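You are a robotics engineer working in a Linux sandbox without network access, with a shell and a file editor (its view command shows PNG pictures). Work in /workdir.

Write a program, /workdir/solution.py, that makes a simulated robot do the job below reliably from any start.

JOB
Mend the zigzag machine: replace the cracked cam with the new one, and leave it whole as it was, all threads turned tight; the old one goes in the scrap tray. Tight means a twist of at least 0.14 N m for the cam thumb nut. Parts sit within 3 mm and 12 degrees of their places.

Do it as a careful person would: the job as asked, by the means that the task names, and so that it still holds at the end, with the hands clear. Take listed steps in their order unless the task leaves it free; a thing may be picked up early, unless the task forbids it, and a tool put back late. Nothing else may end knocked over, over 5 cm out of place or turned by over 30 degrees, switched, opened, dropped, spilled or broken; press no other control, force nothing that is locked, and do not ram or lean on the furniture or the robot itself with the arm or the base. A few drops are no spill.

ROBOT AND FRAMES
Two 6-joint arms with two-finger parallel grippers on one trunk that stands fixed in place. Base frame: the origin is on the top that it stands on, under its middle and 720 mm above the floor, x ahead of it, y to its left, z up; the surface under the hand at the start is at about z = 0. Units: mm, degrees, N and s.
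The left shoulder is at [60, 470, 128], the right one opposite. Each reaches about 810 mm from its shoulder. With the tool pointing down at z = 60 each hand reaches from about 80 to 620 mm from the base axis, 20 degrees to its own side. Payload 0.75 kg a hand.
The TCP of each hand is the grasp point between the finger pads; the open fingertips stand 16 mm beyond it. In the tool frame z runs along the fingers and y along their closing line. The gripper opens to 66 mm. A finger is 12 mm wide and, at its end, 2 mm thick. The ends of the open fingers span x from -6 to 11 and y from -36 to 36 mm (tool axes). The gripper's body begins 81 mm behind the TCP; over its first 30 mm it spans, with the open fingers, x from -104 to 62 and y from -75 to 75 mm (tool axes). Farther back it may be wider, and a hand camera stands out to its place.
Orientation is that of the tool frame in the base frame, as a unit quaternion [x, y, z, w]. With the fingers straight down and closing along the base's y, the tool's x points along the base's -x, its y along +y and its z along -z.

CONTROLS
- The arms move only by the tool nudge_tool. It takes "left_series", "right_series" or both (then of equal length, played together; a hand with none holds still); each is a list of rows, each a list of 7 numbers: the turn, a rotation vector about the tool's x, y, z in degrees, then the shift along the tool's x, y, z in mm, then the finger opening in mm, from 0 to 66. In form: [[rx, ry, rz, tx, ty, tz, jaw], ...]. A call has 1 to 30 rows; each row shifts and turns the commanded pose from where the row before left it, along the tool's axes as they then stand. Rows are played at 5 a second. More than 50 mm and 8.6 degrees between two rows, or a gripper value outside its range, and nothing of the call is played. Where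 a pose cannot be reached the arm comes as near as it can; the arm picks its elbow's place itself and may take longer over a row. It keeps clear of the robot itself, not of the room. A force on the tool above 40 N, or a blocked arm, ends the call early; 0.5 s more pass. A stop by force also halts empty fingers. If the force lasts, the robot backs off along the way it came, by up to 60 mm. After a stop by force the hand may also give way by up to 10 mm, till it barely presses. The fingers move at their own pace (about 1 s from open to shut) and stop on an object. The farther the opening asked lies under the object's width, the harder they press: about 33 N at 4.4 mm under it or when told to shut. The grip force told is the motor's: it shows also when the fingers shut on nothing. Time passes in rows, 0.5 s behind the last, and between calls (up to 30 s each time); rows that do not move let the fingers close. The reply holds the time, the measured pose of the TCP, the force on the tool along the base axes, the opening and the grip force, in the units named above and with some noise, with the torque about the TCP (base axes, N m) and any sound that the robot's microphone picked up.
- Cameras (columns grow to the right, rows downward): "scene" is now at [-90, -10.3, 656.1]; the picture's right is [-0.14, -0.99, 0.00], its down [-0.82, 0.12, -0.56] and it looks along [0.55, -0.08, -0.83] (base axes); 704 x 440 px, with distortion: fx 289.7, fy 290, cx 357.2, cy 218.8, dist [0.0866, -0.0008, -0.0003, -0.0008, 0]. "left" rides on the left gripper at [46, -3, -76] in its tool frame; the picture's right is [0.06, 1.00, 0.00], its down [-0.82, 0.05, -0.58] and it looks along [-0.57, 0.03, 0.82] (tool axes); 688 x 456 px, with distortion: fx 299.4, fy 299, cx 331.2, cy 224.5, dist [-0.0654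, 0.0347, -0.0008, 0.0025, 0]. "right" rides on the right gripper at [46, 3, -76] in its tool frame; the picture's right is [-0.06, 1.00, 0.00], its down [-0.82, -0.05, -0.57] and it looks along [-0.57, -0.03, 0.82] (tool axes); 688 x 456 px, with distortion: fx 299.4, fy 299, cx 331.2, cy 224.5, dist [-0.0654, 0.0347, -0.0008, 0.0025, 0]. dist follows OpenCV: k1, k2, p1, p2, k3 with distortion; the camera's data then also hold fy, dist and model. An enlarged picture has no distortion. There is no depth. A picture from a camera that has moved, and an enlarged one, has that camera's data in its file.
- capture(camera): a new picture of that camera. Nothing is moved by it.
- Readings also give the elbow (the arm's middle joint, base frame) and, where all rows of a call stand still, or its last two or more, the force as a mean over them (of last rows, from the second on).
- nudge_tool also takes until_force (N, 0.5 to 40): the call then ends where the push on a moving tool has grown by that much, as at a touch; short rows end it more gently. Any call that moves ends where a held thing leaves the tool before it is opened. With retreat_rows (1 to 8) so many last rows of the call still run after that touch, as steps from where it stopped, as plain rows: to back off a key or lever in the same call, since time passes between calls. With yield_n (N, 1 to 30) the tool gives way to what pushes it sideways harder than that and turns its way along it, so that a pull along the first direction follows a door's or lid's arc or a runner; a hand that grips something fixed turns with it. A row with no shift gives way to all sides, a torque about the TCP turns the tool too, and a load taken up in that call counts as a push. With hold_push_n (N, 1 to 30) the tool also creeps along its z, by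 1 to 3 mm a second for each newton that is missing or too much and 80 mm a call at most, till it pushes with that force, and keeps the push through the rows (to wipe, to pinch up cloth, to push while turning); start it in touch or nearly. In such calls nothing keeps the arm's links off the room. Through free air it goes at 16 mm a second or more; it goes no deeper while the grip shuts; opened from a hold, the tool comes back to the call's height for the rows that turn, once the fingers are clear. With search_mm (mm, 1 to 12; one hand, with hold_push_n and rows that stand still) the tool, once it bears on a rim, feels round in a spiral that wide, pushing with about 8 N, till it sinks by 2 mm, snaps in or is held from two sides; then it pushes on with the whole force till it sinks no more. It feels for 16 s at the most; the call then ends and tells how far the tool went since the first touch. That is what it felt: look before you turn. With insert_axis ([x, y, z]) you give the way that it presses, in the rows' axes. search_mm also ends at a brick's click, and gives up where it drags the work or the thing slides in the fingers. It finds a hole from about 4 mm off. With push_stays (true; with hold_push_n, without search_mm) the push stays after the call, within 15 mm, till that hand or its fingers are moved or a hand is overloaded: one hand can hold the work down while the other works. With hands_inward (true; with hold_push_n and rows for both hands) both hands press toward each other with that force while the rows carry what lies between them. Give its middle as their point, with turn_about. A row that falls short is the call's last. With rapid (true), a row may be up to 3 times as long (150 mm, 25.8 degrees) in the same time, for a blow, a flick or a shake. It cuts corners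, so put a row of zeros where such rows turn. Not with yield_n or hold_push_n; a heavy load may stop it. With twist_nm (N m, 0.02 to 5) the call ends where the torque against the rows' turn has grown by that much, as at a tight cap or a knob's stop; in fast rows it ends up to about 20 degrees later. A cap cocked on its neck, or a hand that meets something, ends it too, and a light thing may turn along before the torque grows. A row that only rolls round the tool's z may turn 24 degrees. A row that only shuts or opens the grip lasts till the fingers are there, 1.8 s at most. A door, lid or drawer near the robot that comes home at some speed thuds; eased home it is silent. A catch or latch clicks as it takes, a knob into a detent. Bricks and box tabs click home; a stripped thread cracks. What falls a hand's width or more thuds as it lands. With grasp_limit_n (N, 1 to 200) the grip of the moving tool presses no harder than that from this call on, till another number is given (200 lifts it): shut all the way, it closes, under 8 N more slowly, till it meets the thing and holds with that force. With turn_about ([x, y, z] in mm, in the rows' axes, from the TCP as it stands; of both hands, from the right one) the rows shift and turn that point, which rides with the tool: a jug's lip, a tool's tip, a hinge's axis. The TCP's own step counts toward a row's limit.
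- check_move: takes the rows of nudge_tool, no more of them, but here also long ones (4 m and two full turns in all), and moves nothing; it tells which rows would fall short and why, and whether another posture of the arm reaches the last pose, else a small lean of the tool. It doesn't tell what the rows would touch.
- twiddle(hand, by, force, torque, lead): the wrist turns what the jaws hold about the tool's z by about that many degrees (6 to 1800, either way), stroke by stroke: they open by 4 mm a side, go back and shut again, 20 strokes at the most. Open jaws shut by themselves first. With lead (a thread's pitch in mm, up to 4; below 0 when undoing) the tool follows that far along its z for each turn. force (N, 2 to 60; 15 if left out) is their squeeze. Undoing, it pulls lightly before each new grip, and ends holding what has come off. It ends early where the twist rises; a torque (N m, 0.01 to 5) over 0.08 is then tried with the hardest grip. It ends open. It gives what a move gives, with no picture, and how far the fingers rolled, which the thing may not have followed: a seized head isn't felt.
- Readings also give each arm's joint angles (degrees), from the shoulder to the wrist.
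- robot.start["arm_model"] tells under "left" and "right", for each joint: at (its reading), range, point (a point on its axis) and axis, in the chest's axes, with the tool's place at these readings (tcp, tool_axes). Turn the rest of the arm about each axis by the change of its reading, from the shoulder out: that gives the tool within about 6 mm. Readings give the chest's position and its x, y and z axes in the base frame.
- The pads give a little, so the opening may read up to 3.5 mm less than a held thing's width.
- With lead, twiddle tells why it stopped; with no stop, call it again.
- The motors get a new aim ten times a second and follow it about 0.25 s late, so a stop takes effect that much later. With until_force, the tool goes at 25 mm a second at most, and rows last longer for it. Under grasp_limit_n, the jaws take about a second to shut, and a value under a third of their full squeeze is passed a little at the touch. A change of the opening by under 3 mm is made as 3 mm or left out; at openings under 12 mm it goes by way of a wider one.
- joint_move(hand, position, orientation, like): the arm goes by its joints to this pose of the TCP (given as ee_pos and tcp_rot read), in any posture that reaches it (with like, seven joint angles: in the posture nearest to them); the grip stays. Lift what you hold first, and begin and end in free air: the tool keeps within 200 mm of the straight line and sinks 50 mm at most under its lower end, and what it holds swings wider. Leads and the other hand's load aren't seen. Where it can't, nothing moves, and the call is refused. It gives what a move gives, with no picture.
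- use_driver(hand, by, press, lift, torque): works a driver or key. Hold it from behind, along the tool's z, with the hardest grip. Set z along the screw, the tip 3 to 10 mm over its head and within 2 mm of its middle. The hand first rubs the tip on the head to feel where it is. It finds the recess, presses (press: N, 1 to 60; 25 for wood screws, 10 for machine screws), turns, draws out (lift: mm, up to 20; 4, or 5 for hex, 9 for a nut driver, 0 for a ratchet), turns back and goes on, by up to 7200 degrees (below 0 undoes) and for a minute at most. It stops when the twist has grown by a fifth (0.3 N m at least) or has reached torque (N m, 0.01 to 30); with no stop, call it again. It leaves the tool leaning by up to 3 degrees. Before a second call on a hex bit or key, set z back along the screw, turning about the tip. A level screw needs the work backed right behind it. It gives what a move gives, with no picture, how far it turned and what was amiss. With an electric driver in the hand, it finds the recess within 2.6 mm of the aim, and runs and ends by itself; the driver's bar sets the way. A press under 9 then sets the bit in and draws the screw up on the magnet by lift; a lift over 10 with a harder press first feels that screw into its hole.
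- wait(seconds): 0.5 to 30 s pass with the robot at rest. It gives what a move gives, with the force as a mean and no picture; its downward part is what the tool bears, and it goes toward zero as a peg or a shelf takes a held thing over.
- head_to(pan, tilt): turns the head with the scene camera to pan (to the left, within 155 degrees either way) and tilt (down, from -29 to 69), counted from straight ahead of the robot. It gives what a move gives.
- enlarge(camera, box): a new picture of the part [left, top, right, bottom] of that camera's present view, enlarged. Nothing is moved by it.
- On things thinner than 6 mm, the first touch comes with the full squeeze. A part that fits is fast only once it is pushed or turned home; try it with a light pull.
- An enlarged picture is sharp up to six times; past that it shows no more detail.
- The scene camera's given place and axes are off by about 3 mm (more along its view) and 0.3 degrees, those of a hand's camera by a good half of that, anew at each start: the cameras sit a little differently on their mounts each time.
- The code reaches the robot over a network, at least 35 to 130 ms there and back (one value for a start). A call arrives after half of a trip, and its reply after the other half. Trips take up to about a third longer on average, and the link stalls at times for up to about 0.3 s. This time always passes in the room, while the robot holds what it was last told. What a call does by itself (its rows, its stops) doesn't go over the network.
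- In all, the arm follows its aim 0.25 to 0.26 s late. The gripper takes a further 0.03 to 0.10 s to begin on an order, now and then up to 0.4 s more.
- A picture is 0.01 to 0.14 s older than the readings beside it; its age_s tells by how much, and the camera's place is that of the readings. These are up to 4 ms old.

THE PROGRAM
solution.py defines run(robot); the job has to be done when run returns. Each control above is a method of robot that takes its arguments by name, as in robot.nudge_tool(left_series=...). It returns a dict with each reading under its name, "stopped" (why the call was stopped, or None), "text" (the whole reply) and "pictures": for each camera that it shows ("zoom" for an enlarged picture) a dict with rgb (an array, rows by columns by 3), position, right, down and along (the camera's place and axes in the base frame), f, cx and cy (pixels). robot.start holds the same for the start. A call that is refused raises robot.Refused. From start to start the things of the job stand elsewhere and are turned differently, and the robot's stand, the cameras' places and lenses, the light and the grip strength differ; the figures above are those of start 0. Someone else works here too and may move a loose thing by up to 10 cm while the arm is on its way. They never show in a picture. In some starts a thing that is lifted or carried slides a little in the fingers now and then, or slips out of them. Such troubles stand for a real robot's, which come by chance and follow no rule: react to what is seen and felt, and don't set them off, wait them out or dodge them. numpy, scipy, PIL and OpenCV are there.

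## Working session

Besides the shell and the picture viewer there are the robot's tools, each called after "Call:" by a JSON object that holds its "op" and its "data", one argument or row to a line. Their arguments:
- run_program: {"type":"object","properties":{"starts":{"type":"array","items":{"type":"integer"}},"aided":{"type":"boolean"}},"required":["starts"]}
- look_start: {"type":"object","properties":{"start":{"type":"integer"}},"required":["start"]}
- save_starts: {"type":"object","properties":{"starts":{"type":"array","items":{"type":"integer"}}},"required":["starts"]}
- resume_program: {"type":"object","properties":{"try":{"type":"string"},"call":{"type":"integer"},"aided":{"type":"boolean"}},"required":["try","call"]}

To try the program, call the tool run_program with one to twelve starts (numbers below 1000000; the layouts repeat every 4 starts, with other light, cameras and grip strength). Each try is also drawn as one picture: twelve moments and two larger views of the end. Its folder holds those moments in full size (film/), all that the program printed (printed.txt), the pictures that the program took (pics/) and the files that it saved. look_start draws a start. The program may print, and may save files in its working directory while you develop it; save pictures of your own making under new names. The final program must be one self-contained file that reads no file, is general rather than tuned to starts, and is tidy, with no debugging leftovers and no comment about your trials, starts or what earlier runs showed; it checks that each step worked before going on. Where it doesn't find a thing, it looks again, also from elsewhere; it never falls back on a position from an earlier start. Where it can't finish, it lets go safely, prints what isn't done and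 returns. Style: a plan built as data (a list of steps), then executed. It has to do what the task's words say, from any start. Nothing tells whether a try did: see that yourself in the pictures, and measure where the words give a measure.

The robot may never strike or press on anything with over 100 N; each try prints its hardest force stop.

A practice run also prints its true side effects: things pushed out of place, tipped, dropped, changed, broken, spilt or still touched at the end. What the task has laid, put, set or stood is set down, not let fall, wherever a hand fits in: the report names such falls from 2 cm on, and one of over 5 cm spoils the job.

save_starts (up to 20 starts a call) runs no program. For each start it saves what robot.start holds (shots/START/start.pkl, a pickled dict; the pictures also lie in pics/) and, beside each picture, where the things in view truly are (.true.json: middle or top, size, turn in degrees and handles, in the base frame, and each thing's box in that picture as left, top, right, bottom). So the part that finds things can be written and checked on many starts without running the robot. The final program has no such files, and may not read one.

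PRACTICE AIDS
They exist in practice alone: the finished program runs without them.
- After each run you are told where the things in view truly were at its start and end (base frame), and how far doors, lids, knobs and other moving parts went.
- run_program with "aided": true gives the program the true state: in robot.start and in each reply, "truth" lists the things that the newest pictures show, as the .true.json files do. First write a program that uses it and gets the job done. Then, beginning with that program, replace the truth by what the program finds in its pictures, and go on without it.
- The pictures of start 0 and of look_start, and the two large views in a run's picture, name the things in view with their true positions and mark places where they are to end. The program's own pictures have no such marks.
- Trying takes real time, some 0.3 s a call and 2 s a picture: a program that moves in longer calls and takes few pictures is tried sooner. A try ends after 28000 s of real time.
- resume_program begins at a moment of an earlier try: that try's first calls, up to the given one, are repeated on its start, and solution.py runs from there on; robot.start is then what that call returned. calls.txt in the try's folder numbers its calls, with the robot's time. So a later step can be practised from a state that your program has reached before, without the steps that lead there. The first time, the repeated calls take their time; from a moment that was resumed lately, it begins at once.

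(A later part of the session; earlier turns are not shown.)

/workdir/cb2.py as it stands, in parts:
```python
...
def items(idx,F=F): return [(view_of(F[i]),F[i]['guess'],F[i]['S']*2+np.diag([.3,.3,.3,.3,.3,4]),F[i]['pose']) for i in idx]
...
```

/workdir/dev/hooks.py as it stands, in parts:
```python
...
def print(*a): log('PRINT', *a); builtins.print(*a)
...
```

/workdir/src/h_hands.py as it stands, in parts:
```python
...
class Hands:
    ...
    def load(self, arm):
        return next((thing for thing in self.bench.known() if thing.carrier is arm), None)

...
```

```bash
cd /workdir && cat src/i_job.py
```

```text
# ---------------------------------------------------------------------------- the job

TIGHT = 0.14     # N m
STROKE = 270.0   # how far the wrist turns the nut with one grip
ATTEMPTS = 5
DITHER = [(0, 0), (0, 0), (0, 0), (.7, 0), (-.7, 0), (0, .7), (0, -.7), (1, 1), (-1, -1), (1, -1), (-1, 1)]


class Job:
    """The steps of the plan. Each begins by looking where its thing is, so that it can be tried again."""

    def __init__(self, robot):
        self.bench = Bench(robot)
        self.hands = Hands(self.bench)

    # ------------------------------------------------------------------------ where things are

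    def seated(self, thing):
        """Whether a thing sits in its place; a cam on its shaft can only be high by a whole rim, so it has more room."""
        off = inverse(self.bench.machine.pose() @ SEATS[thing.name]) @ thing.pose()
        return (np.linalg.norm(off[:2, 3]) < 3 and abs(off[2, 3]) < (4.5 if thing.body is CAM_BODY else 2.5)
                and tilt_of(off) < 5 and (abs(yaw_of(off)) < 10 or thing is self.bench.nut))

    def in_tray(self, thing):
        return (abs(transform(inverse(self.bench.tray.pose()), thing.pose()[:3, 3])) < (35, 45, 10)).all()

    def on_machine(self, thing):
        """Whether the head camera shows a lost thing on its seat, or caught over it."""
        bench, seat = self.bench, SEATS[thing.name]
        for height in (seat[2, 3], {bench.cover: DECK_TOP, bench.nut: THREAD_START}.get(thing, SPINDLE_TOP)):
            thing.put(bench.machine, shifted(seat, z=height - seat[2, 3]), UNSURE)
            if bench.see(bench.head, thing, support=CONVINCING):
                return True
        thing.carrier, thing.anchor = None, None
        return False

    def find(self, thing):
        if not (self.bench.spot(thing) or self.bench.scan(thing) or self.hands.peer(thing)):
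            raise Trouble(f"the {thing.name} is nowhere to be seen")

    def take_stock(self, thing):
        """With the hands out of the way, looks where this thing and the loose ones are, and where the table is bare."""
        bench = self.bench
        for arm in bench.arms:
            self.hands.rest(arm)
        if bench.cover.carrier is not bench.machine:
            bench.see(bench.head, bench.machine)
        for other in bench.known():
            if other.carrier is None and other not in (thing, bench.machine) and not bench.still_there(other):
                bench.spot(other)
        if not bench.still_there(thing) and not self.on_machine(thing):
            self.find(thing)
        bench.table = TableMap(bench, bench.head.picture())

    # ------------------------------------------------------------------------ picking and mounting

    def pick(self, thing, move):
        self.hands.reach_for(move.arm, thing, move.grip)
        if thing is self.bench.nut and thing.carrier is self.bench.machine:
            self.undo_nut(move.arm, move.grip)
        else:
            self.hands.take_over(move.arm, thing)
        self.hands.lift(thing)

    def move_aside(self, thing, also_for=None):
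        threaded = thing is self.bench.nut and thing.carrier is self.bench.machine
        move = self.hands.choose_aside(thing, (0,) if threaded else None, also_for)
        self.pick(thing, move)
        self.hands.leave(thing, move.target)

    def fetch(self, thing, targets, leans=None):
        """Picks a thing up in a grip that suits one of the targets, which is returned."""
        move = self.hands.choose(thing, self.hands.grips_on(thing, leans), targets)
        if not move:
            self.move_aside(thing, min(self.bench.arms, key=lambda arm: np.linalg.norm(arm.shoulder - targets[0][:3, 3])))
            raise Trouble(f"the {thing.name} had to be moved to a handier place first")
        self.pick(thing, move)
        return move.target

    def line_up(self, thing, place, within):
        """Brings a held thing to a place given in the machine's axes, by eye."""
        bench, hands, arm = self.bench, self.hands, thing.carrier
        hands.check_hold(thing)
        if thing is bench.cover:
            bench.see(bench.head, thing)
        else:
            bench.see(arm.camera, bench.machine)
        goal = hands.holding(thing, bench.machine.pose() @ place)
        arm.glide(goal, step=5)
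        arm.settle(goal, within)

    def mount(self, thing, place, rims):
        """Lowers a held thing onto a place in the machine's axes, past rims given as (x to keep, height)."""
        hands, machine, arm = self.hands, self.bench.machine, thing.carrier
        within = (.6, 2, .5 if thing is self.bench.cover else 1.2)

        def at(x, y, z):
            return shifted(place, x, y, z - place[2, 3])

        clear = STUD_TOP + (27 if thing is self.bench.cover else 15)
        hands.travel(arm, arm.raised(hands.holding(thing, machine.pose() @ at(0, 0, clear)), 0))
        self.line_up(thing, at(0, 0, clear - 6), (2, 3, 1.5))
        self.line_up(thing, at(rims[0][0], 0, rims[0][1] + 8), (1.5, 3, 1.2))
        for x, rim in rims:
            for dx, dy in DITHER:
                self.line_up(thing, at(x + dx, dy, rim + 3.5), within)
                target, past = machine.pose() @ at(x + dx, dy, rim), max(place[2, 3] - rim + 2, -3)
                if hands.press(thing, target, 8) < past or hands.wiggle(thing, target, 7) < past:
                    break
            else:
                raise Trouble(f"the {thing.name} does not go on")
        for depth in (5, 10):
            hands.press(thing, machine.pose() @ place, depth)
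            hands.check_hold(thing)
            if thing.pose()[2, 3] < (machine.pose() @ place)[2, 3] + (3.5 if thing.body is CAM_BODY else 2):
                return
        raise Trouble(f"the {thing.name} does not go all the way down")

    def confirm_seat(self, thing):
        bench = self.bench
        for arm in bench.arms:
            self.hands.rest(arm)
        if not (bench.still_there(thing) and self.seated(thing)):
            raise Trouble(f"the {thing.name} does not sit in its place")
        thing.put(bench.machine, SEATS[thing.name], ON_SPINDLE)

    # ------------------------------------------------------------------------ the nut

    def encircle_nut(self, arm, wrist):
        """Rolls the open hand to a wrist angle and brings its fingers round the nut anew."""
        nut = self.bench.nut
        arm.set_jaw(nut.grip.opening)
        arm.roll(wrist - arm.wrist())
        grip = grip_pose(nut.grip, yaw_of(arm.pose() @ DOWN), 0)
        arm.settle(upright(*nut.pose()[:3, 3] + (0, 0, 1.5)) @ grip, (1.5, 2.3, 2.5), 6)

    def stroke(self, arm, angle, **limits):
        """Takes a new grip, turns the nut by this angle (above zero does it up) and looks how high it then stands."""
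        nut = self.bench.nut
        self.encircle_nut(arm, -angle / 2)
        self.hands.grasp(arm, nut)
        start = arm.wrist()
        stopped = arm.roll(angle, **limits)
        if not self.hands.grips(arm, nut):
            raise Trouble("the fingers slid off the nut")
        nut.anchor = shifted(nut.anchor, z=PITCH * (start - arm.wrist()) / 360)
        self.bench.belief.loosen(nut.name, (0, 0, .5, 0, 0, 0))
        self.bench.see(arm.camera, nut)
        return stopped

    def comes_along(self, arm):
        """Whether the hand can rise under a light pull; if not, it goes back."""
        before = arm.pose()
        arm.glide(shifted(before, z=7), step=3)
        if arm.pose()[2, 3] > before[2, 3] + 3:
            return True
        arm.glide(before)
        return False

    def undo_nut(self, arm, grip):
        nut, stopped = self.bench.nut, None
        self.hands.grasp(arm, nut)
        for _ in range(20):
            in_hand = pose((inverse(arm.pose()) @ nut.pose())[:3, 3], inverse(grip)[:3, :3])
            if not stopped and nut.local()[2, 3] > THREAD_START - 2 and self.comes_along(arm):
                nut.put(arm, in_hand, IN_HAND)
                return self.hands.check_hold(nut)
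            stopped = self.stroke(arm, -STROKE)
        raise Trouble("the nut does not come off")

    def start_thread(self, nut):
        """Sets the nut on its stud and turns it till it holds against a pull; gives the arm that did so."""
        machine = self.bench.machine
        target = self.fetch(nut, [machine.pose() @ upright(0, 0, THREAD_START, yaw) for yaw in range(0, 360, 15)], (0,))
        arm, place = nut.carrier, inverse(machine.pose()) @ target
        self.mount(nut, place, [(0, STUD_TOP)])
        nut.put(machine, place, ON_SPINDLE)
        arm.roll(min(120, STROKE / 2 - arm.wrist()))
        in_hand = inverse(arm.pose()) @ nut.pose()
        if self.hands.grips(arm, nut) and self.comes_along(arm):
            nut.put(arm, in_hand, IN_HAND)
            raise Trouble("the nut did not catch its thread")
        return arm

    def tighten(self, arm):
        """Twists the nut till the pads creep; gives the highest twist, less the wrist's own friction."""
        def creep(count):
            twists = []
            for _ in range(count):
                arm.roll(2)
                twists.append(arm.twist())
            return twists

        self.encircle_nut(arm, -10)
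        friction = np.mean(creep(8)[1:])
        self.encircle_nut(arm, arm.wrist())
        self.hands.grasp(arm, self.bench.nut)
        return np.convolve(creep(10), np.ones(4) / 4, "valid").max() - friction

    # ------------------------------------------------------------------------ steps

    def survey(self, cover):
        bench, machine = self.bench, self.bench.machine
        for arm in bench.arms:
            bench.calibrate_hand_camera(arm)
            arm.find_command()
        height = SEATS["cover"][2, 3]
        for y in (0, 250, -250):
            bench.head.turn_to(np.array([260, y, 100.]))
            if machine.anchor is not None or bench.search(bench.head, cover, (100, y - 250), (500, y + 250), height):
                break
        else:
            raise Trouble("the machine is nowhere to be seen")
        machine.put(None, cover.pose() @ inverse(SEATS["cover"]), (3, 3, .4, .1, .1, 1))
        cover.put(machine, SEATS["cover"], (.6, .6, .3, .1, .1, .2))
        for name in ("cracked cam", "scallop cam", "nut"):
            bench.things[name].put(machine, SEATS[name], ON_SPINDLE)
        bench.face_machine()
        bench.see(bench.head, cover)
        self.find(bench.things["new cam"])
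        self.find(bench.tray)

    def take_off(self, thing):
        self.take_stock(thing)
        if on_deck(thing.pose()):
            self.move_aside(thing)

    def scrap(self, cam):
        bench, hands, tray = self.bench, self.hands, self.bench.tray
        if tray.anchor is None:
            self.find(tray)
        self.take_stock(cam)
        if tray.anchor is None:
            raise Trouble("the tray is out of sight")
        if self.in_tray(cam):
            return
        target = self.fetch(cam, [tray.pose() @ upright(0, 0, TRAY_FLOOR, yaw) for yaw in range(0, 360, 20)])
        arm = cam.carrier
        hands.travel(arm, hands.holding(cam, shifted(target, z=110)))
        self.bench.belief.loosen(tray.name, (2, 2, 0, 0, 0, 2))
        if not bench.follow(arm.camera, tray, (8, 8, 0, 0, 0, 5)):
            raise Trouble("the tray is not where it was")
        target[:2, 3] = tray.top()[:2]
        arm.glide(hands.holding(cam, shifted(target, z=30)))
        hands.set_down(cam, target)
        hands.rest(arm)
        if not (bench.still_there(tray) and bench.still_there(cam) and self.in_tray(cam)):
            raise Trouble("the cracked cam does not show in the tray")

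    def put_on(self, thing):
        machine, seat = self.bench.machine, SEATS[thing.name]
        self.take_stock(thing)
        if not self.seated(thing):
            rims = [(0, DECK_TOP)] if thing is self.bench.cover else [(-.8, STUD_TOP), (0, SPINDLE_TOP)]
            self.fetch(thing, [machine.pose() @ shifted(seat, z=rims[0][1] - seat[2, 3])])
            self.mount(thing, seat, rims)
            self.hands.let_go(thing, machine, UNSURE)
        self.confirm_seat(thing)

    def screw_on(self, nut):
        hands = self.hands
        self.take_stock(nut)
        if nut.carrier is self.bench.machine and nut.local()[2, 3] < THREAD_START - 3:
            _, arm, grip, _ = hands.choose_aside(nut, (0,))
            hands.reach_for(arm, nut, grip)
        else:
            arm = self.start_thread(nut)
        for _ in range(18):
            left = (nut.local()[2, 3] - SEATS["nut"][2, 3]) * 360 / PITCH
            if left > 270:
                self.stroke(arm, min(left - 170, STROKE), twist_nm=.12)
            elif self.stroke(arm, 140, pace=5, twist_nm=.08) or left < -150:
                twist = self.tighten(arm)
                if twist > TIGHT + .04:
                    break
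        else:
            raise Trouble("the nut does not get tight")
        print(f"the nut holds a twist of {twist:.2f} N m")
        arm.set_jaw(nut.grip.opening)
        self.confirm_seat(nut)

    # ------------------------------------------------------------------------ when a step fails

    def free_hand(self, arm):
        """Leaves what the hand holds in a safe place and draws the hand back."""
        hands, load = self.hands, self.hands.load(arm)
        if load and arm.opening() < 5:
            load.lose()
        elif load:
            try:
                hands.lift(load)
            except Trouble:
                hands.let_go(load, self.bench.machine if on_deck(load.pose()) else None, UNSURE)
            else:
                hands.leave(load, hands.choose_aside(load).target)
        elif arm.jaw == 0 and arm.opening() > 5:
            arm.set_jaw(min(66, arm.opening() + 14))
        hands.rest(arm)

    def free_hands(self):
        for arm in self.bench.arms:
            for _ in range(3):
                try:
                    self.free_hand(arm)
                    break
                except TROUBLES as trouble:
                    print(f"while freeing the {arm.side} hand: {trouble}")

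    def carry_out(self, step):
        for _ in range(ATTEMPTS):
            try:
                step.action(self, self.bench.things[step.thing])
                return True
            except TROUBLES as trouble:
                print(f"{step.text}: {trouble}")
                self.free_hands()
        return False


Step = namedtuple("Step", "action thing text")
PLAN = [
    Step(Job.survey, "cover", "find the machine, the new cam and the tray"),
    Step(Job.take_off, "cover", "take the cover off"),
    Step(Job.take_off, "nut", "undo the thumb nut"),
    Step(Job.take_off, "scallop cam", "take the scallop cam off"),
    Step(Job.scrap, "cracked cam", "lay the cracked cam in the scrap tray"),
    Step(Job.put_on, "new cam", "fit the new cam"),
    Step(Job.put_on, "scallop cam", "put the scallop cam back"),
    Step(Job.screw_on, "nut", "screw the thumb nut on tight"),
    Step(Job.put_on, "cover", "put the cover back"),
    Step(Job.scrap, "cracked cam", "see that the cracked cam still lies in the tray"),
]


def run(robot):
    job = Job(robot)
    for number, step in enumerate(PLAN):
        if not job.carry_out(step):
            print("Not done: " + "; ".join(rest.text for rest in PLAN[number:]) + ".")
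            return
    print("Done: the new cam is in, the machine is whole and the cracked cam lies in the tray.")
```

```bash
cd /workdir && for d in $(ls -d runs/0[23][0-9]_start* runs/04*_start* 2>/dev/null); do if grep -q "left the tool\|slipped\|dropped" $d/printed.txt 2>/dev/null; then echo "== $d"; grep -h "left the tool\|slipped\|dropped\|Not done\|^Done" $d/printed.txt | cut -c1-150 | head -6; fi; done; ls runs | wc -l
```

```text
== runs/023_start7
take the cover off: the left arm was stopped: stopped in row 8 (left hand): the held thing left the tool; the commanded pose is now the measured one
Done: the new cam is in, the machine is whole and the cracked cam lies in the tray.
== runs/026_start23
put the cover back: the left arm was stopped: stopped in row 4 (left hand): the held thing left the tool; the commanded pose is now the measured one
put the cover back: the left arm was stopped: stopped in row 6 (left hand): the held thing left the tool; the commanded pose is now the measured one
Done: the new cam is in, the machine is whole and the cracked cam lies in the tray.
== runs/026_start28
take the scallop cam off: the left arm was stopped: stopped in row 7 (left hand): the held thing left the tool; the commanded pose is now the measured
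Done: the new cam is in, the machine is whole and the cracked cam lies in the tray.
== runs/026_start32
undo the thumb nut: the left arm was stopped: stopped in row 3 (left hand): the held thing left the tool; the commanded pose is now the measured one
Done: the new cam is in, the machine is whole and the cracked cam lies in the tray.
== runs/026_start33
screw the thumb nut on tight: the left arm was stopped: stopped in row 6 (left hand): the held thing left the tool; the commanded pose is now the meas
Done: the new cam is in, the machine is whole and the cracked cam lies in the tray.
== runs/029_start38
put the cover back: the left arm was stopped: stopped in row 10 (left hand): the held thing left the tool; the commanded pose is now the measured one
Done: the new cam is in, the machine is whole and the cracked cam lies in the tray.
== runs/029_start54
put the cover back: the left arm was stopped: stopped in row 6 (left hand): the held thing left the tool; the commanded pose is now the measured one
Done: the new cam is in, the machine is whole and the cracked cam lies in the tray.
== runs/029_start56
put the cover back: the left arm was stopped: stopped in row 6 (left hand): the held thing left the tool; the commanded pose is now the measured one
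Done: the new cam is in, the machine is whole and the cracked cam lies in the tray.
== runs/031_start63
take the cover off: the left arm was stopped: stopped in row 14 (left hand): the held thing left the tool; the commanded pose is now the measured one
Done: the new cam is in, the machine is whole and the cracked cam lies in the tray.
== runs/031_start65
take the cover off: the left arm was stopped: stopped in row 15 (left hand): the held thing left the tool; the commanded pose is now the measured one
Done: the new cam is in, the machine is whole and the cracked cam lies in the tray.
== runs/032_start71
take the cover off: the left arm was stopped: stopped in row 8 (left hand): the held thing left the tool; the commanded pose is now the measured one
Done: the new cam is in, the machine is whole and the cracked cam lies in the tray.
== runs/032_start79
take the scallop cam off: the left arm was stopped: stopped in row 5 (left hand): the held thing left the tool; the commanded pose is now the measured
Done: the new cam is in, the machine is whole and the cracked cam lies in the tray.
== runs/034_start82
take the cover off: the left arm was stopped: stopped in row 15 (left hand): the held thing left the tool; the commanded pose is now the measured one
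Done
== runs/036_start93
put the cover back: the left arm was stopped: stopped in row 6 (left hand): the held thing left the tool; the commanded pose is now the measured one
Done: the new cam is in, the machine is whole and the cracked cam lies in the tray.
== runs/043_start131
take the cover off: the left arm was stopped: stopped in row 6 (left hand): the held thing left the tool; the commanded pose is now the measured one
put the scallop cam back: the left arm was stopped: stopped in row 28 (left hand): the held thing left the tool; the commanded pose is now the measure
Not done: put the scallop cam back; screw the thumb nut on tight; put the cover back; see that the cracked cam still lies in the tray.
182
```

```bash
cd /workdir && sed -n 335,372p runs/043_start131/calls.txt | cut -c1-220; grep -n "left the tool" runs/043_start131/calls.txt | cut -c1-200; cat mk.py; ls dev; cat dev/hooks.py | head -80
```

```text
335 458.2 s enlarge
336 460.7 s enlarge
337 463.4 s enlarge
338 463.7 s enlarge
339 466.0 s head_to
340 466.1 s enlarge
341 466.2 s enlarge
342 466.6 s enlarge
343 469.3 s enlarge
344 472.0 s enlarge
345 474.7 s enlarge
346 477.4 s enlarge
347 477.8 s enlarge
348 480.6 s enlarge
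349 483.3 s enlarge
350 486.0 s enlarge
351 488.7 s enlarge
352 489.0 s enlarge
353 491.7 s enlarge
354 494.4 s enlarge
355 497.0 s enlarge
356 499.4 s enlarge
357 499.7 s enlarge
358 502.2 s enlarge
359 504.8 s enlarge
360 507.3 s enlarge
361 511.4 s head_to
362 511.5 s enlarge
363 516.6 s nudge_tool
364 516.7 s enlarge
365 517.1 s enlarge
366 519.6 s enlarge
367 522.1 s enlarge
368 528.4 s nudge_tool
369 528.5 s enlarge
370 528.9 s enlarge
371 531.4 s enlarge
372 533.9 s enlarge
#!/usr/bin/env python3
"""mk.py [run label [last [extra file]]] - builds solution.py with development hooks; 'final' builds it without."""
import sys,glob,pickle,base64,zlib,py_compile
src=''.join(open(f).read() for f in sorted(glob.glob('/workdir/src/*.py'))); a=sys.argv[1:]+[None]*4
if a[0]!='final':
    res,first=None,0
    if a[0] and a[0]!='-':
        z=pickle.load(open(glob.glob(f'/workdir/runs/{a[0]}*/snaps.pkl')[0],'rb'))[a[1]]; res=base64.b64encode(z).decode(); first=int(a[1]) if a[1].isdigit() else 0
        print('resume at call',pickle.loads(zlib.decompress(z))['call'])
    src+=f"\nRESUME, FIRST, LAST = {res!r}, {first}, {int(a[2]) if a[2] and a[2]!='-' else None}\n"+(open(a[3]).read() if a[3] else '')+open('/workdir/dev/hooks.py').read()
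open('/workdir/solution.py','w').write(src); py_compile.compile('/workdir/solution.py',doraise=True); print('built',src.count('\n'))
base0.py
drop.py
hooks.py
kin.py
t1.py
t10.py
t11.py
t12.py
t2.py
t3.py
t4.py
t5.py
t6.py
t7.py
t8.py
t9.py

# ======================= development hooks (not part of the final program)
import builtins, pickle, time, base64, zlib
np.set_printoptions(precision=2, suppress=True, linewidth=220)
_log = open('log.txt', 'w'); _fits = []; _calls = []; _state = {}; _snaps = {}
def log(*a): builtins.print(f"[{len(_calls):3d}]", *a, file=_log, flush=True)
def print(*a): log('PRINT', *a); builtins.print(*a)
def v6(T): return np.r_[T[:3, 3], yaw_of(T), tilt_of(T)]
_call = Link.call
def call(self, control, **k):
    try: r = _call(self, control, **k)
    except Trouble as e: log('REFUSED', e); raise
    _calls.append((control, k, {a: b for a, b in r.items() if a != 'pictures'}))
    if 'truth' in r: _state['truth'] = {t['name']: t for t in r['truth'] if 'centre' in t}
    if r.get('stopped'): log('STOPPED', control, r['stopped'])
    odd = [l for l in r['text'].split('\n') if not l.startswith(('left_', 'right_', 'chest', 'head pan', 'clock', 'left joints allow', 'right joints allow', 'stops so far'))]
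    if odd and control != 'enlarge' and odd != ['every row is in reach']: log('NOTE', control, {a: b for a, b in k.items() if 'series' not in a}, '|', ' ; '.join(odd))
    return r
Link.call = call
_NAMES = {'cover': 'top cover', 'nut': 'cam thumb nut', 'tray': 'scrap tray'}
def truth(name):
    t = _state.get('truth', {}).get(_NAMES.get(name, name))
    return f"TRUE {t['centre']} yaw {t['yaw'] + 90} tilt {t['tilt']} z {t['foot_top_z']}" if t else ''
_picture = Camera.picture
def picture(self, *a, **k):
    v = _picture(self, *a, **k); v.number = sum(c[0] == 'enlarge' for c in _calls) - 1; return v
Camera.picture = picture
_match = Bench.match
def match(self, camera, view, thing):
    t = time.process_time(); measure, fit = _match(self, camera, view, thing); guess = measure(); S = self.belief.spread(measure)[1]
    _fits.append(dict(call=len(_calls), zoom=view.number, camera=camera.name, thing=thing.name, guess=guess, S=S, pose=fit.pose, good=fit.good, support=fit.support, hidden=np.packbits(view.hidden), held=isinstance(thing.carrier, Arm), on=getattr(thing.carrier, 'name', None), world=camera.pose()))
    _state['fit'] = f"  see#{len(_fits) - 1} {thing.name} by {camera.name}: {'ok ' if fit.good else 'BAD'} sup {fit.support:.2f} n {fit.count} step {fit.step.round(1)} m2 {fit.step @ np.linalg.solve(S, fit.step):.1f}"
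    return measure, fit
Bench.match = match
_see = Bench.see
def see(self, camera, thing, *a, **k):
    r = _see(self, camera, thing, *a, **k); T = thing.pose()
    log(_state['fit'], f"-> {T[:3, 3].round(1)} yaw {yaw_of(T):.1f} tilt {tilt_of(T):.1f}" if r else '', truth(thing.name))
    return r
Bench.see = see
def _wrap(name):
    old = getattr(Arm, name)
    def new(self, *path, **k):
        r = old(self, *path, **k); R = self.link.readings; T = self.pose() @ TIPS; s = self.side
        extra = f"miss {(T[:3, 3] - (path[-1] @ TIPS)[:3, 3]).round(1)} {to_vector(T @ inverse(path[-1] @ TIPS))[3:].round(1)}" if np.ndim(path[-1]) == 2 else f"{np.round(path)} {k} -> {r} T {R[s + '_torque']}"
        log(f"  {s[0]} {name} t={R['clock']:.0f} tips {T[:3, 3].round(1)} {extra} q {np.round(self.joints).astype(int)} F {R[s + '_contact_force']} jaw {self.opening()}/{R[s + '_grasp_force']}")
        return r
    setattr(Arm, name, new)
for _n in ('glide', 'trim', 'roll', 'set_jaw'): _wrap(_n)
_tm = TableMap.__init__
def _tminit(self, *a):
    _tm(self, *a); n = _state['maps'] = _state.get('maps', 0) + 1
    cv2.imwrite(f'map{n:02d}.png', np.dstack([self.bare * 200, self.heights([], 0) * .9, self.unknown * 255]).astype('u1')[::-1, ::-1].repeat(4, 0).repeat(4, 1))
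TableMap.__init__ = _tminit
_choose = Hands.choose
def choose(self, thing, *a, **k):
    t = time.process_time(); r = _choose(self, thing, *a, **k)
    log('choose', thing.name, r and (round(r.effort, 1), r.arm.side, 'az', round(yaw_of(thing.pose() @ r.grip @ DOWN)), 'lean', round(tilt_of(r.grip @ DOWN)), v6(r.target)), f'cpu {time.process_time() - t:.1f}'); return r
Hands.choose = choose
_press = Hands.press
def press(self, thing, target, depth):
    r = _press(self, thing, target, depth); log('PRESS', thing.name, 'to', target[2, 3].round(1), 'depth', depth, '->', round(r, 1), truth(thing.name)); return r
Hands.press = press
_wiggle = Hands.wiggle
def wiggle(self, thing, target, depth):
    r = _wiggle(self, thing, target, depth); log('WIGGLE', thing.name, 'to', target[2, 3].round(1), 'depth', depth, '->', round(r, 1), truth(thing.name)); return r
Hands.wiggle = wiggle
_plays = []; _play = Arm.play
def play(self, aims):
    import sys
    before, droop = self.joints, self.droop; _play(self, aims)
    _plays.append(dict(call=len(_calls), side=self.side, aims=np.array(aims), before=before, after=self.joints, droop=droop, jaw=self.jaw, stack=[sys._getframe(k).f_code.co_name for k in range(1, 5)], F=self.link.readings[self.side + '_contact_force']))
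Arm.play = play
def _lean(start):
    s = {k: v for k, v in start.items() if k != 'pictures'}
    s['pictures'] = {k: {**p, 'rgb': np.zeros_like(p['rgb'])} for k, p in start['pictures'].items()}; return s
def snap(job, label):
    b = job.bench; who = lambda c: None if c is None else getattr(c, 'side', None) or c.name
    _snaps[label] = zlib.compress(pickle.dumps(dict(call=len(_calls) + _state.get('base', 0), start=_state['start'], readings={k: v for k, v in b.link.readings.items() if k != 'pictures'}, belief=dict(b.belief.__dict__), given=b.head.given,
        arms=[{k: getattr(a, k) for k in ('joints', 'command', 'droop', 'jaw')} for a in b.arms],
```

```bash
cd /workdir && cat src/g_bench.py
```

```text
# ---------------------------------------------------------------------------- looking

# Spreads of a thing's place (mm) and turn (degrees).
ON_TABLE = (4, 4, .4, .2, .2, 8)
ON_SPINDLE = (.3, .3, .4, .4, .4, 3)
IN_HAND = (1.5, .8, 1.5, 2, 2, 3)
UNSURE = (2, 2, 3, 1.5, 1.5, 6)

CONVINCING = .77  # the support that a fit needs where it is only a guess that the thing is there
WORK_AREA = np.array([[-40, -560], [600, 560]])
POLE = solid(ring(48, 12), 0, 300)


class TableMap:
    """Which cells of the table are bare, and how high the things on it stand."""

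    CELL, CORNER, UNKNOWN = 8.0, np.array([-200, -720]), 280

    def __init__(self, bench, view):
        self.bench = bench
        self.points = grid(np.arange(112), np.arange(180), [0]).reshape(112, 180, 3) * self.CELL + [*self.CORNER, 0]
        self.bases = [solid(ring(radius, 12) + arm.shoulder[:2], 0, height)
                      for arm in bench.arms for radius, height in ((116, 12), (80, 90), (65, 200))] + [POLE]
        to_camera = inverse(bench.head.pose())
        view.hidden[:] = 0
        for body in self.bodies():
            view.hide(transform(to_camera, body), 3)
        pixels = view.pixels(transform(to_camera, self.points))
        red, _, blue = np.moveaxis(colours(view.soft, pixels), -1, 0)
        blueness, shown = (blue - red) / (blue + red + 10), view.shows(pixels)
        self.bare = shown & (blueness > .45 * np.percentile(blueness[shown], 80))
        self.unknown = ndimage.binary_opening(shown & ~self.bare, iterations=2)

    def bodies(self, without=()):
        things = [thing for thing in self.bench.known() if thing not in without and not isinstance(thing.carrier, Arm)]
        return self.bases + [transform(thing.pose(), body) for thing in things for body in thing.body]

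    def cells(self, points):
        index = np.round((points[..., :2] - self.CORNER) / self.CELL).astype(int)
        return tuple(np.moveaxis(np.clip(index, 0, np.array(self.bare.shape) - 1), -1, 0))

    def heights(self, without, margin):
        """The height of all but these things, each grown sideways by the margin."""
        heights = self.unknown * np.float32(self.UNKNOWN)
        for body in self.bodies(without):
            outline = cv2.convexHull(np.int32(self.cells(body)[::-1]).T.copy())
            heights = np.maximum(heights, cv2.fillConvexPoly(np.zeros_like(heights), outline, float(body[:, 2].max())))
        return cv2.dilate(heights, cv2.getStructuringElement(cv2.MORPH_ELLIPSE, (2 * round(margin / self.CELL) + 1,) * 2))

    def give_up(self, point):
        """Counts the table round a point as taken."""
        self.bare &= np.linalg.norm(self.points[..., :2] - point[:2], axis=-1) > 30

    def room(self):
        """For each cell, how far it is to the nearest one that is not bare."""
        return ndimage.distance_transform_edt(self.bare) * self.CELL


class Bench:
    """The robot's arms and cameras and the things on the table."""

    def __init__(self, robot):
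        self.link, self.belief = Link(robot), Belief()
        self.head = HeadCamera(self.link, self.belief)
        self.arms = [Arm(self.link, self.belief, side) for side in ("left", "right")]
        self.things = {name: Thing(self.belief, name, *model) for name, *model in (
            ("machine", DECK, [solid(box(a[0], b[0], a[1], b[1]), a[2], b[2]) for a, b in MACHINE_BOXES]),
            ("cover", COVER, [solid(box(-45, 45, -143, 143), 0, 63), solid(box(-7, 7, -40, 40), 63, 80)], COVER_GRIP),
            ("nut", NUT, [solid(ring(11.2, 12), 0, NUT_HEIGHT)], NUT_GRIP),
            ("scallop cam", SCALLOP_CAM, CAM_BODY, CAM_GRIP),
            ("cracked cam", CRACKED_CAM, CAM_BODY, CAM_GRIP),
            ("new cam", NEW_CAM, CAM_BODY, CAM_GRIP),
            ("tray", TRAY, [solid(box(-50, 50, -60, 60), 0, 25)]))}
        self.machine, self.cover, self.nut, self.tray = (self.things[k] for k in ("machine", "cover", "nut", "tray"))
        self.table = None

    def known(self):
        return [thing for thing in self.things.values() if thing.anchor is not None]

    def blockers(self, camera, thing):
        """Convex bodies that may stand between the camera and the thing."""
        bodies = []
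        for arm in self.arms:
            tool = arm.pose()
            if camera in (self.head, arm.camera):
                bodies += [transform(tool, body) for body in finger_bodies(arm.opening())]
            if camera is self.head:
                pivots = arm.chain.pivots(arm.chain.links(arm.joints))
                ball = solid(ring(38, 6), -30, 30)
                bodies.append(transform(tool, HAND_POINTS))
                bodies += [np.vstack([a + ball, b + ball]) for a, b in zip(pivots, pivots[1:])]
        if thing is self.machine:
            bodies.append(transform(thing.pose(), SHAFT_BLOCKS))
        level = DECK_TOP if thing is self.machine else thing.top()[2]
        if DECK_TOP < level < STUD_TOP - 2:
            bodies.append(transform(self.machine.pose(), solid(ring(5, 8), level, STUD_TOP)))
        for other in self.known():
            covered = self.cover.carrier is self.machine and other.carrier is self.machine and other is not self.cover
            if other not in (thing, thing.carrier, self.tray) and not covered and other.top()[2] > level + 2:
                bodies += [transform(other.pose(), body) for body in other.body]
        return bodies

    def close_up(self, camera, thing):
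        spread = self.belief.spread(lambda: inverse(camera.pose()) @ thing.pose())[1]
        border = solid(box(-1, 1, -1, 1), -1, 1) * (6 + 2.5 * np.sqrt(np.diag(spread)[:3].max()))
        outline = solid(box(-41, 41, -86, 191), DECK_TOP, STUD_TOP) if thing is self.machine else np.vstack(thing.body)
        return camera.picture((transform(thing.pose(), outline)[:, None] + border).reshape(-1, 3),
                              6 if camera is self.head else 2.5)

    def match(self, camera, view, thing):
        """Fits the thing's shape to the view, starting from where the thing is believed to be."""
        view.hidden[:] = 0
        for body in self.blockers(camera, thing):
            view.hide(transform(inverse(camera.pose()), body))

        def measure():
            return inverse(camera.pose()) @ thing.pose()

        return measure, fit_shape(view, thing.shape, measure(), self.belief.spread(measure)[1])

    def see(self, camera, thing, view=None, support=0.0):
        """Whether the thing shows about where it is believed to be; if so, the belief is refined."""
        measure, fit = self.match(camera, view or self.close_up(camera, thing), thing)
        seen = fit.good and fit.support > support
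        if seen:
            self.belief.learn(measure, fit)
        return seen

    def follow(self, camera, thing, sigma):
        """Like see, for a thing that may have shifted: a second look allows for so much more spread."""
        if self.see(camera, thing):
            return True
        self.belief.loosen(thing.name, sigma)
        return self.see(camera, thing)

    def calibrate_hand_camera(self, arm):
        def measure():
            return inverse(arm.camera.pose()) @ arm.pose()

        fit = fit_shape(arm.camera.picture(), finger_edges(arm.opening()), measure(), self.belief.spread(measure)[1])
        if fit.good:
            self.belief.learn(measure, fit)

    def examine(self, camera, thing, place, sigma):
        """Takes a close look at a place (x, y, z, yaw) where the thing may stand."""
        thing.put(None, upright(*place), sigma)
        view = self.close_up(camera, thing)
        if thing.body is CAM_BODY:
            fit = self.match(camera, view, thing)[1]
            x, y, _ = (camera.pose() @ fit.pose)[:3, 3]
            places = grid([x], [y], [place[2]], np.arange(0, 360, 12))
            guesses = [inverse(camera.pose()) @ upright(*turned) for turned in places]
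            fits = [Fit(view, thing.shape, guess, np.diag(np.square(sigma)), np.zeros(6)) for guess in guesses]
            thing.put(None, upright(*places[np.argmax([fit.merit for fit in fits])]), sigma)
        return self.see(camera, thing, view, CONVINCING)

    def search(self, camera, thing, low, high, z=0.0):
        """Looks for a thing that stands at height z anywhere between these corners."""
        step = thing.shape[0].depth * .8
        yaws = np.arange(-90, 90, 5 if thing is self.cover else 12) if thing in (self.cover, self.tray) else [0]
        places = grid(np.arange(low[0], high[0], step), np.arange(low[1], high[1], step), [z], yaws)
        reach = np.abs(np.vstack(thing.body)[:, :2]).max()
        area = box(low[0] - reach, high[0] + reach, low[1] - reach, high[1] + reach)
        view = camera.picture(solid(area, z, z + thing.height))
        for other in self.known():
            if other not in (thing, self.tray) and other.top()[2] > z + 5 and (other is not self.machine or z < DECK_TOP):
                for body in other.body:
                    view.hide(transform(inverse(camera.pose()) @ other.pose(), body))
        for place in best_places(view, thing.shape[:1], camera.pose(), places, 4 * step, 4):
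            if self.examine(camera, thing, place, (step, step, *ON_TABLE[2:])):
                return True
        thing.anchor = None
        return False

    def search_near(self, camera, thing, point, radius, z=0.0):
        return self.search(camera, thing, point[:2] - radius, point[:2] + radius, z)

    def face_machine(self):
        self.head.turn_to(self.machine.top() * [1, 1, .4] + [60, 60, 0])

    def still_there(self, thing):
        """Whether the head camera shows a thing where it was left; if not, it counts as lost."""
        if thing.anchor is not None:
            self.belief.loosen(thing.name, (1, 1, .5 if thing.carrier else 0, 0, 0, 1))
            if not self.see(self.head, thing):
                thing.lose()
        return thing.anchor is not None

    def spot(self, thing):
        """Looks for a lost thing on the table with the head camera: round where it was, then all over."""
        near = thing.last_seen is not None and self.search_near(self.head, thing, thing.last_seen, 130)
        return near or self.search(self.head, thing, *WORK_AREA)

    def scan(self, thing):
        """Looks for a lost thing more closely: in the tray, on the deck, and over the table with the head turned."""
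        if thing not in (self.cover, self.tray):
            if self.tray.anchor is not None and self.search_near(self.head, thing, self.tray.top(), 55, TRAY_FLOOR):
                return True
            deck = transform(self.machine.pose(), solid(box(-40, 40, -85, 190), 0, 0))
            if self.cover.carrier is not self.machine and self.search(self.head, thing, deck.min(0), deck.max(0), DECK_TOP):
                return True
        found = False
        for y in (280, -280):
            if not found:
                self.head.turn_to(np.array([250, y, 0.]))
                corners = grid((-40, 280), (y - 280, y))
                found = any(self.search(self.head, thing, corner, corner + (330, 290)) for corner in corners)
        self.face_machine()
        return found
```

```bash
cd /workdir && cat src/f_arm.py
```

```text
# ---------------------------------------------------------------------------- the robot

class Trouble(Exception):
    """A step did not go as it should."""


TROUBLES = (Trouble, np.linalg.LinAlgError, cv2.error)  # a fit that breaks down is met in the same way


class Link:
    """Calls the robot and keeps its newest readings."""

    def __init__(self, robot):
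        self.robot, self.readings = robot, dict(robot.start)

    def call(self, control, **arguments):
        try:
            reply = getattr(self.robot, control)(**arguments)
        except self.robot.Refused as refusal:
            raise Trouble(f"{control} was refused: {refusal}") from refusal
        self.readings.update(reply)
        return reply


def row_between(A, B):
    """The turn and the shift that take the tool from A to B."""
    return np.roll(to_vector(inverse(A) @ B), 3).tolist()


class Chain:
    """An arm's kinematics, over the six joints that turn."""

    def __init__(self, model, chest):
        self.turning = np.linalg.norm(model["axis"], axis=1) > .5
        self.at, self.limits, points, axes = (np.array(model[key], float)[self.turning]
                                              for key in ("at", "range", "point", "axis"))
        self.points, self.axes = transform(chest, points), unit(axes) @ chest[:3, :3].T
        self.tool = chest @ pose(model["tcp"], Rotation.from_matrix(np.transpose(model["tool_axes"])).as_matrix())

    def links(self, joints):
        """How each link has moved from the model's posture."""
        moves = [np.eye(4)]
        for point, axis, angle in zip(self.points, self.axes, np.radians(joints - self.at)):
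            turn = cv2.Rodrigues(axis * angle)[0]
            moves.append(moves[-1] @ pose(point - turn @ point, turn))
        return np.array(moves[1:])

    def pose(self, joints):
        return self.links(joints)[-1] @ self.tool

    def pivots(self, links):
        return np.einsum("kij,kj->ki", links[:, :3, :3], self.points) + links[:, :3, 3]

    def solve(self, T, joints, margins=0):
        """The joint angles for the pose T, or as near as it gets, in the posture of the given ones."""
        low, high = self.limits.T
        for _ in range(40):
            links = self.links(joints)
            now, axes = links[-1] @ self.tool, np.einsum("kij,kj->ki", links[:, :3, :3], self.axes)
            J = np.c_[np.radians(np.cross(axes, now[:3, 3] - self.pivots(links))), 4 * axes].T
            miss = np.r_[T[:3, 3] - now[:3, 3], 4 * to_vector(T @ inverse(now))[3:]]
            change = np.linalg.solve(J.T @ J + (1e-3 + min(miss @ miss, 400) / 400) * np.eye(6), J.T @ miss)
            joints = np.clip(joints + change * min(1, 20 / (abs(change).max() + 1e-9)), low + margins, high)
            if abs(change).max() < 1e-3:
                break
        return joints


class Camera:
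    def __init__(self, link, name):
        self.link, self.name = link, name
        start = link.robot.start["pictures"][name]
        self.lens, self.size = View(start), np.array(start["rgb"].shape[1::-1])

    def picture(self, points=None, most=5.0):
        """An undistorted view of everything, or enlarged round the given points of the room."""
        middle, zoom = self.size / 2, 1.0
        if points is not None:
            pixels = np.clip(self.lens.pixels(transform(inverse(self.pose()), points)), 0, self.size)
            low, high = pixels.min(0), pixels.max(0)
            middle, zoom = (low + high) / 2, np.clip((self.size / (high - low + 16)).min(), 1, most)
        half = self.size / zoom / 2
        middle = np.clip(middle, half, self.size - half)
        box = np.round(np.r_[middle - half, middle + half]).astype(int).tolist()
        view = View(self.link.call("enlarge", camera=self.name, box=box)["pictures"]["zoom"])
        self.taken_from(view.given)
        return view


class HeadCamera(Camera):
    def __init__(self, link, belief):
        super().__init__(link, "scene")
        self.belief, self.given = belief, self.lens.given
        belief.forget("scene", (2.5, 2.5, 4, .3, .3, .3))

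    def taken_from(self, given):
        self.given = given

    def pose(self):
        return self.given @ from_vector(self.belief["scene"])

    def turn_to(self, point):
        x, y, z = point - self.given[:3, 3]
        pan, tilt = np.degrees(np.arctan2([y, -z], [x, np.hypot(x, y)]))
        self.link.call("head_to", pan=pan, tilt=min(68.0, tilt))
        return self.picture()


class HandCamera(Camera):
    def __init__(self, link, belief, arm):
        super().__init__(link, arm.side)
        self.belief, self.arm = belief, arm
        self.mount = inverse(arm.reading()) @ self.lens.given
        belief.forget(arm.side + " camera", (1.2, 1.2, 2, .2, .2, .2))

    def taken_from(self, given):
        self.arm.note(given @ inverse(self.mount))

    def pose(self):
        return self.arm.pose() @ self.mount @ from_vector(self.belief[self.name + " camera"])


class Arm:
    """One arm. Its poses are the tool's believed true ones; the readings' errors are taken out here."""

    SLACK = np.array([.22, .55, .45, .15, .2, .25])  # how far friction holds each joint behind its aim
    DRIFT = np.array([.3, .4, .4, .4, .4, .3])       # the part of a reading's error that changes with posture
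    BENT = np.array([0, 0, 14, 0, 0, 0])             # keeps the elbow from passing through the straight

    def __init__(self, link, belief, side):
        self.link, self.belief, self.side = link, belief, side
        readings = link.readings
        chest = pose(readings["chest position"], Rotation.from_matrix(np.transpose(readings["chest axes"])).as_matrix())
        self.chain = Chain(readings["arm_model"][side], chest)
        self.shoulder = self.chain.points[1]
        self.joints = self.chain.solve(self.reading(), self.chain.at)
        self.home = self.chain.pose(self.joints)
        self.command, self.droop = None, np.array([0, -1., -.5, 0, 0, 0])
        self.jaw = min(66.0, self.opening())
        belief.forget(side + " offsets", (1.5, 1.2, 1.5, 3.5, 2.5, 2.5))
        belief.forget(side + " drift", self.DRIFT)
        belief.forget(side + " stand", (1.5, 1.5, 1.5))
        self.camera = HandCamera(link, belief, self)

    def reading(self):
        readings = self.link.readings
        return pose(readings[self.side + "_ee_pos"], Rotation.from_quat(readings[self.side + "_tcp_rot"]).as_matrix())

    def opening(self):
        return self.link.readings[self.side + "_opening"]

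    def twist(self):
        """The torque that works against a roll of the wrist, its own friction included."""
        return -float(np.dot(self.link.readings[self.side + "_torque"], self.reading()[:3, 2]))

    def wrist(self):
        """How far the wrist is rolled about the tool's z."""
        return self.joints[5] * np.sign(self.chain.axes[5] @ self.chain.tool[:3, 2])

    def note(self, reading):
        joints = self.chain.solve(reading, np.array(self.link.readings[self.side + "_joint angles"])[self.chain.turning])
        self.belief.forget(self.side + " drift", self.DRIFT, np.exp(-np.linalg.norm(joints - self.joints) / 200))
        self.joints = joints

    def errors(self):
        return self.belief[self.side + " offsets"] + self.belief[self.side + " drift"]

    def pose_at(self, joints):
        return shifted(self.chain.pose(joints + self.errors()), *self.belief[self.side + " stand"])

    def pose(self):
        return self.pose_at(self.joints)

    def joints_for(self, T, near):
        """The joint readings with which the tool truly is at T."""
        errors = self.errors()
        return self.chain.solve(shifted(T, *-self.belief[self.side + " stand"]), near + errors, self.BENT) - errors

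    def bearing(self, point):
        return np.degrees(np.arctan2(*(point - self.shoulder)[1::-1]))

    def posture(self, T):
        """The joint readings for T, or None where T is out of easy reach."""
        joints = self.joints_for(T, np.array([self.bearing(T[:3, 3]) * self.chain.axes[0, 2], 0, 90, 0, 90, 0]))
        low, high = self.chain.limits.T
        easy = (joints > low + (5, 5, 20, 5, 120, 35)).all() and (joints < high - (5, 5, 8, 5, 4, 35)).all()
        return joints if easy and gap(self.pose_at(joints), T).max() < .2 else None

    def clears_body(self, T):
        """Asks the robot whether the tool may come down to T, with a little to spare, without meeting its body."""
        nearer, joints = shifted(T, *5 * unit(self.shoulder - T[:3, 3])[:2]), self.posture(T)
        way = [self.joints_for(shifted(nearer, z=z), joints) for z in (50, 36, 22, 8, -6)]
        aims = [self.commanded()] + [self.chain.pose(q + self.droop) for q in [(self.joints + way[0]) / 2] + way]
        rows = [[*row_between(a, b), self.jaw] for a, b in zip(aims, aims[1:])]
        return "robot's body" not in self.link.call("check_move", **{self.side + "_series": rows})["text"]

    def commanded(self):
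        """The commanded pose; after a stop, it is taken to be the one that holds the arm where it is."""
        if self.command is None:
            self.command = self.chain.pose(self.joints + self.droop)
        return self.command

    def do(self, control, **arguments):
        """A call after which the commanded pose is no longer known."""
        reply = self.link.call(control, **arguments)
        self.command = None
        self.note(self.reading())
        return reply

    def find_command(self):
        """In free air, sets the commanded pose to a known one that leaves the tool where it is."""
        aim = self.chain.pose(self.joints + self.droop)
        self.do("joint_move", hand=self.side, position=aim[:3, 3].tolist(),
                orientation=Rotation.from_matrix(aim[:3, :3]).as_quat().tolist(),
                like=self.link.readings[self.side + "_joint angles"])
        self.command = aim

    def nudge(self, rows, **limits):
        """Plays rows of a turn and a shift; tells why they were stopped, if they were."""
        command = self.command
        series = [[*map(float, row), self.jaw] for row in rows]
        reply = self.do("nudge_tool", **{self.side + "_series": series}, **limits)
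        stopped = reply["stopped"] or ("a pose is out of reach" if "out of reach" in reply["text"] else None)
        if command is not None and not stopped:
            for row in series:
                command = command @ from_vector(row[3:6] + row[:3])
            self.command = command
        return stopped

    def play(self, aims):
        """Commands these joint angles one after the other."""
        command, rows = self.commanded(), []
        for aim in map(self.chain.pose, aims):
            count = int(max(gap(command, aim) / (48, 8.4))) + 1
            for goal in [between(command, aim, (k + 1) / count) for k in range(count)]:
                rows.append(row_between(command, goal))
                command = goal
        for first in range(0, len(rows), 30):
            stopped = self.nudge(rows[first:first + 30])
            if stopped:
                raise Trouble(f"the {self.side} arm was stopped: {stopped}")

    def aim(self, goal, start):
        """The command that brings the joints from start to goal against gravity and friction."""
        return goal + self.droop + .9 * self.SLACK * np.clip((goal - start) / .1, -1, 1)

    def glide(self, *path, step=25.0):
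        """Moves along straight lines through these poses."""
        start, joints, aims = self.pose(), self.joints, []
        for end in path:
            count = int(max(gap(start, end) / (step, 6))) + 1
            for k in range(count):
                T = between(start, end, (k + 1) / count)
                goal = self.joints_for(T, joints)
                if gap(self.pose_at(goal), T).max() > 15:
                    raise Trouble(f"the {self.side} arm does not reach {T[:3, 3].round()}")
                aims.append(self.aim(goal, joints))
                joints = goal
            start = end
        self.play(aims + aims[-1:] * 2)

    def raised(self, T, level):
        """T with its fingertips at least at this level, leaning outward as far as the reach asks."""
        tips = (T @ TIPS)[:3, 3]
        T, tips = shifted(T, z=max(level - tips[2], 0)), np.r_[tips[:2], max(level, tips[2])]
        heading = upright(*tips, self.bearing(tips))
        for lean in range(0, 46, 3):
            leaning = heading @ from_vector([0, 0, 0, 0, -lean, 0]) @ inverse(heading) @ T
            if self.posture(leaning) is not None:
                return leaning
        raise Trouble(f"the {self.side} arm does not reach over {tips.round()}")

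    def travel(self, goal, level):
        """Goes up to a level, across and down to the goal."""
        if abs(self.wrist()) > 130:
            unroll = from_vector([0, 0, 0, 0, 0, -self.wrist()])
            clear = self.raised(self.pose() @ unroll, min(level, (self.pose() @ TIPS)[2, 3] + 20))
            self.glide(clear @ inverse(unroll), step=8)
            self.roll(-self.wrist())
        up, over = self.raised(self.pose(), level), self.raised(goal, level)
        across = []
        for share in np.linspace(0, 1, 7):
            T = self.pose_at(self.posture(up) + share * (self.posture(over) - self.posture(up))) @ TIPS
            T[:3, 3] = (up @ TIPS + share * (over - up) @ TIPS)[:3, 3]
            across.append(self.raised(T @ inverse(TIPS), 0))
        self.glide(*across, goal)

    def trim(self, T, learning=.2):
        """A small correction toward T, made mostly by the wrist, whose joints stick least."""
        miss = self.joints_for(T, self.joints) - self.joints
        J = derivative(lambda joints: self.chain.pose(joints) @ TIPS, self.joints) / np.c_[[.2, .2, .6, .3, .3, .3]]
        goal = self.joints + np.linalg.solve(J.T @ J + np.diag([100, 150, 40, 1, 1, 1]), J.T @ J @ miss)
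        self.play([self.aim(goal, self.joints)] * 3)
        self.droop = np.clip(self.droop + learning * np.clip(goal - self.joints, -1, 1), -2.5, 2.5)

    def miss(self, T):
        """How far the fingertips are from where T has them: sideways, in height, and in degrees."""
        x, y, z = (self.pose() @ TIPS - T @ TIPS)[:3, 3]
        return np.array([np.hypot(x, y), abs(z), gap(self.pose(), T)[1]])

    def settle(self, T, within=(1.0, 1.5, 1.2), tries=8):
        """In free air, corrects till the tool is this near to T."""
        for _ in range(tries):
            if (self.miss(T) < within).all():
                return True
            self.trim(T)
        return (self.miss(T) < within).all()

    def roll(self, angle, pace=22.0, **limits):
        """Rolls the wrist alone by this angle about the tool's z; tells why it stopped short, if it did."""
        count = int(abs(angle) / pace) + 1
        return self.nudge([[0, 0, angle / count, 0, 0, 0]] * count + [[0] * 6], **limits)

    def set_jaw(self, opening):
        self.jaw = opening
        self.nudge([[0] * 6] * 2)
        return self.opening()


DOWN = from_vector([0, 0, 0, 0, 180, 0])
TIPS = pose((0, 0, TIP))


def pointing_down(azimuth, lean=0.0):
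    """The tool's axes with its camera looking toward the azimuth and its fingers leaning that way."""
    return from_vector([0, 0, 0, 0, 0, azimuth]) @ from_vector([0, 0, 0, 0, -lean, 0]) @ DOWN
```

```bash
cd /workdir && cat > solution.py <<'EOF'
import numpy as np
from scipy.spatial.transform import Rotation as R
def show(tag, r):
    print(tag, r.get('left_ee_pos'), r.get('right_ee_pos'))
    for t in r.get('truth', []):
        if 'cam' in t['name'] or 'leaflet' in t['name'] or 'nut' in t['name']:
            print('   ', {k: v for k, v in t.items() if k not in ('box', 'handles')})
def run(robot):
    show('start', robot.start)
    show('cap', robot.capture(camera='left'))
    for k in range(3):
        r = robot.nudge_tool(left_series=[[0, 5, 0, 0, 0, 0, 66]] * 2 + [[0] * 6 + [66]])
        show('lean', robot.capture(camera='left'))
    for k in range(3):
        r = robot.nudge_tool(left_series=[[0, -8, 0, 0, 0, 0, 66]] * 3 + [[0] * 6 + [66]])
        show('lean', robot.capture(camera='left'))
EOF
ls runs/043_start131/pics | sed -n 1,3p; python3 - <<'EOF'
import json
j=json.load(open('/workdir/runs/043_start131/pics/407_zoom.json')); print(j)
EOF
grep -n "nudge_tool\|joint_move" /workdir/runs/043_start131/calls.txt | sed -n '150,175p'
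```

```text
000_left.json
000_left.png
000_right.json
{'position': [321.3, 184.7, 394.9], 'right': [0.6457, 0.7625, 0.0401], 'down': [0.6298, -0.5616, 0.5365], 'along': [0.4317, -0.3211, -0.8429], 'f': 426.9, 'cx': 356.9, 'cy': 329.9, 'age_s': 0.023}
293:293 389.5 s nudge_tool
294:294 390.7 s nudge_tool
296:296 392.6 s nudge_tool
298:298 395.0 s nudge_tool
299:299 401.6 s nudge_tool
300:300 406.7 s nudge_tool
301:301 407.5 s joint_move
363:363 516.6 s nudge_tool
368:368 528.4 s nudge_tool
374:374 542.7 s nudge_tool
380:380 558.2 s nudge_tool
381:381 559.1 s joint_move
382:382 564.2 s nudge_tool
388:388 579.0 s nudge_tool
394:394 593.7 s nudge_tool
400:400 609.5 s nudge_tool
401:401 610.3 s joint_move
463:463 720.0 s nudge_tool
469:469 733.4 s nudge_tool
475:475 746.9 s nudge_tool
481:481 761.6 s nudge_tool
482:482 762.4 s joint_move
483:483 767.5 s nudge_tool
489:489 780.9 s nudge_tool
495:495 794.1 s nudge_tool
501:501 808.1 s nudge_tool
```

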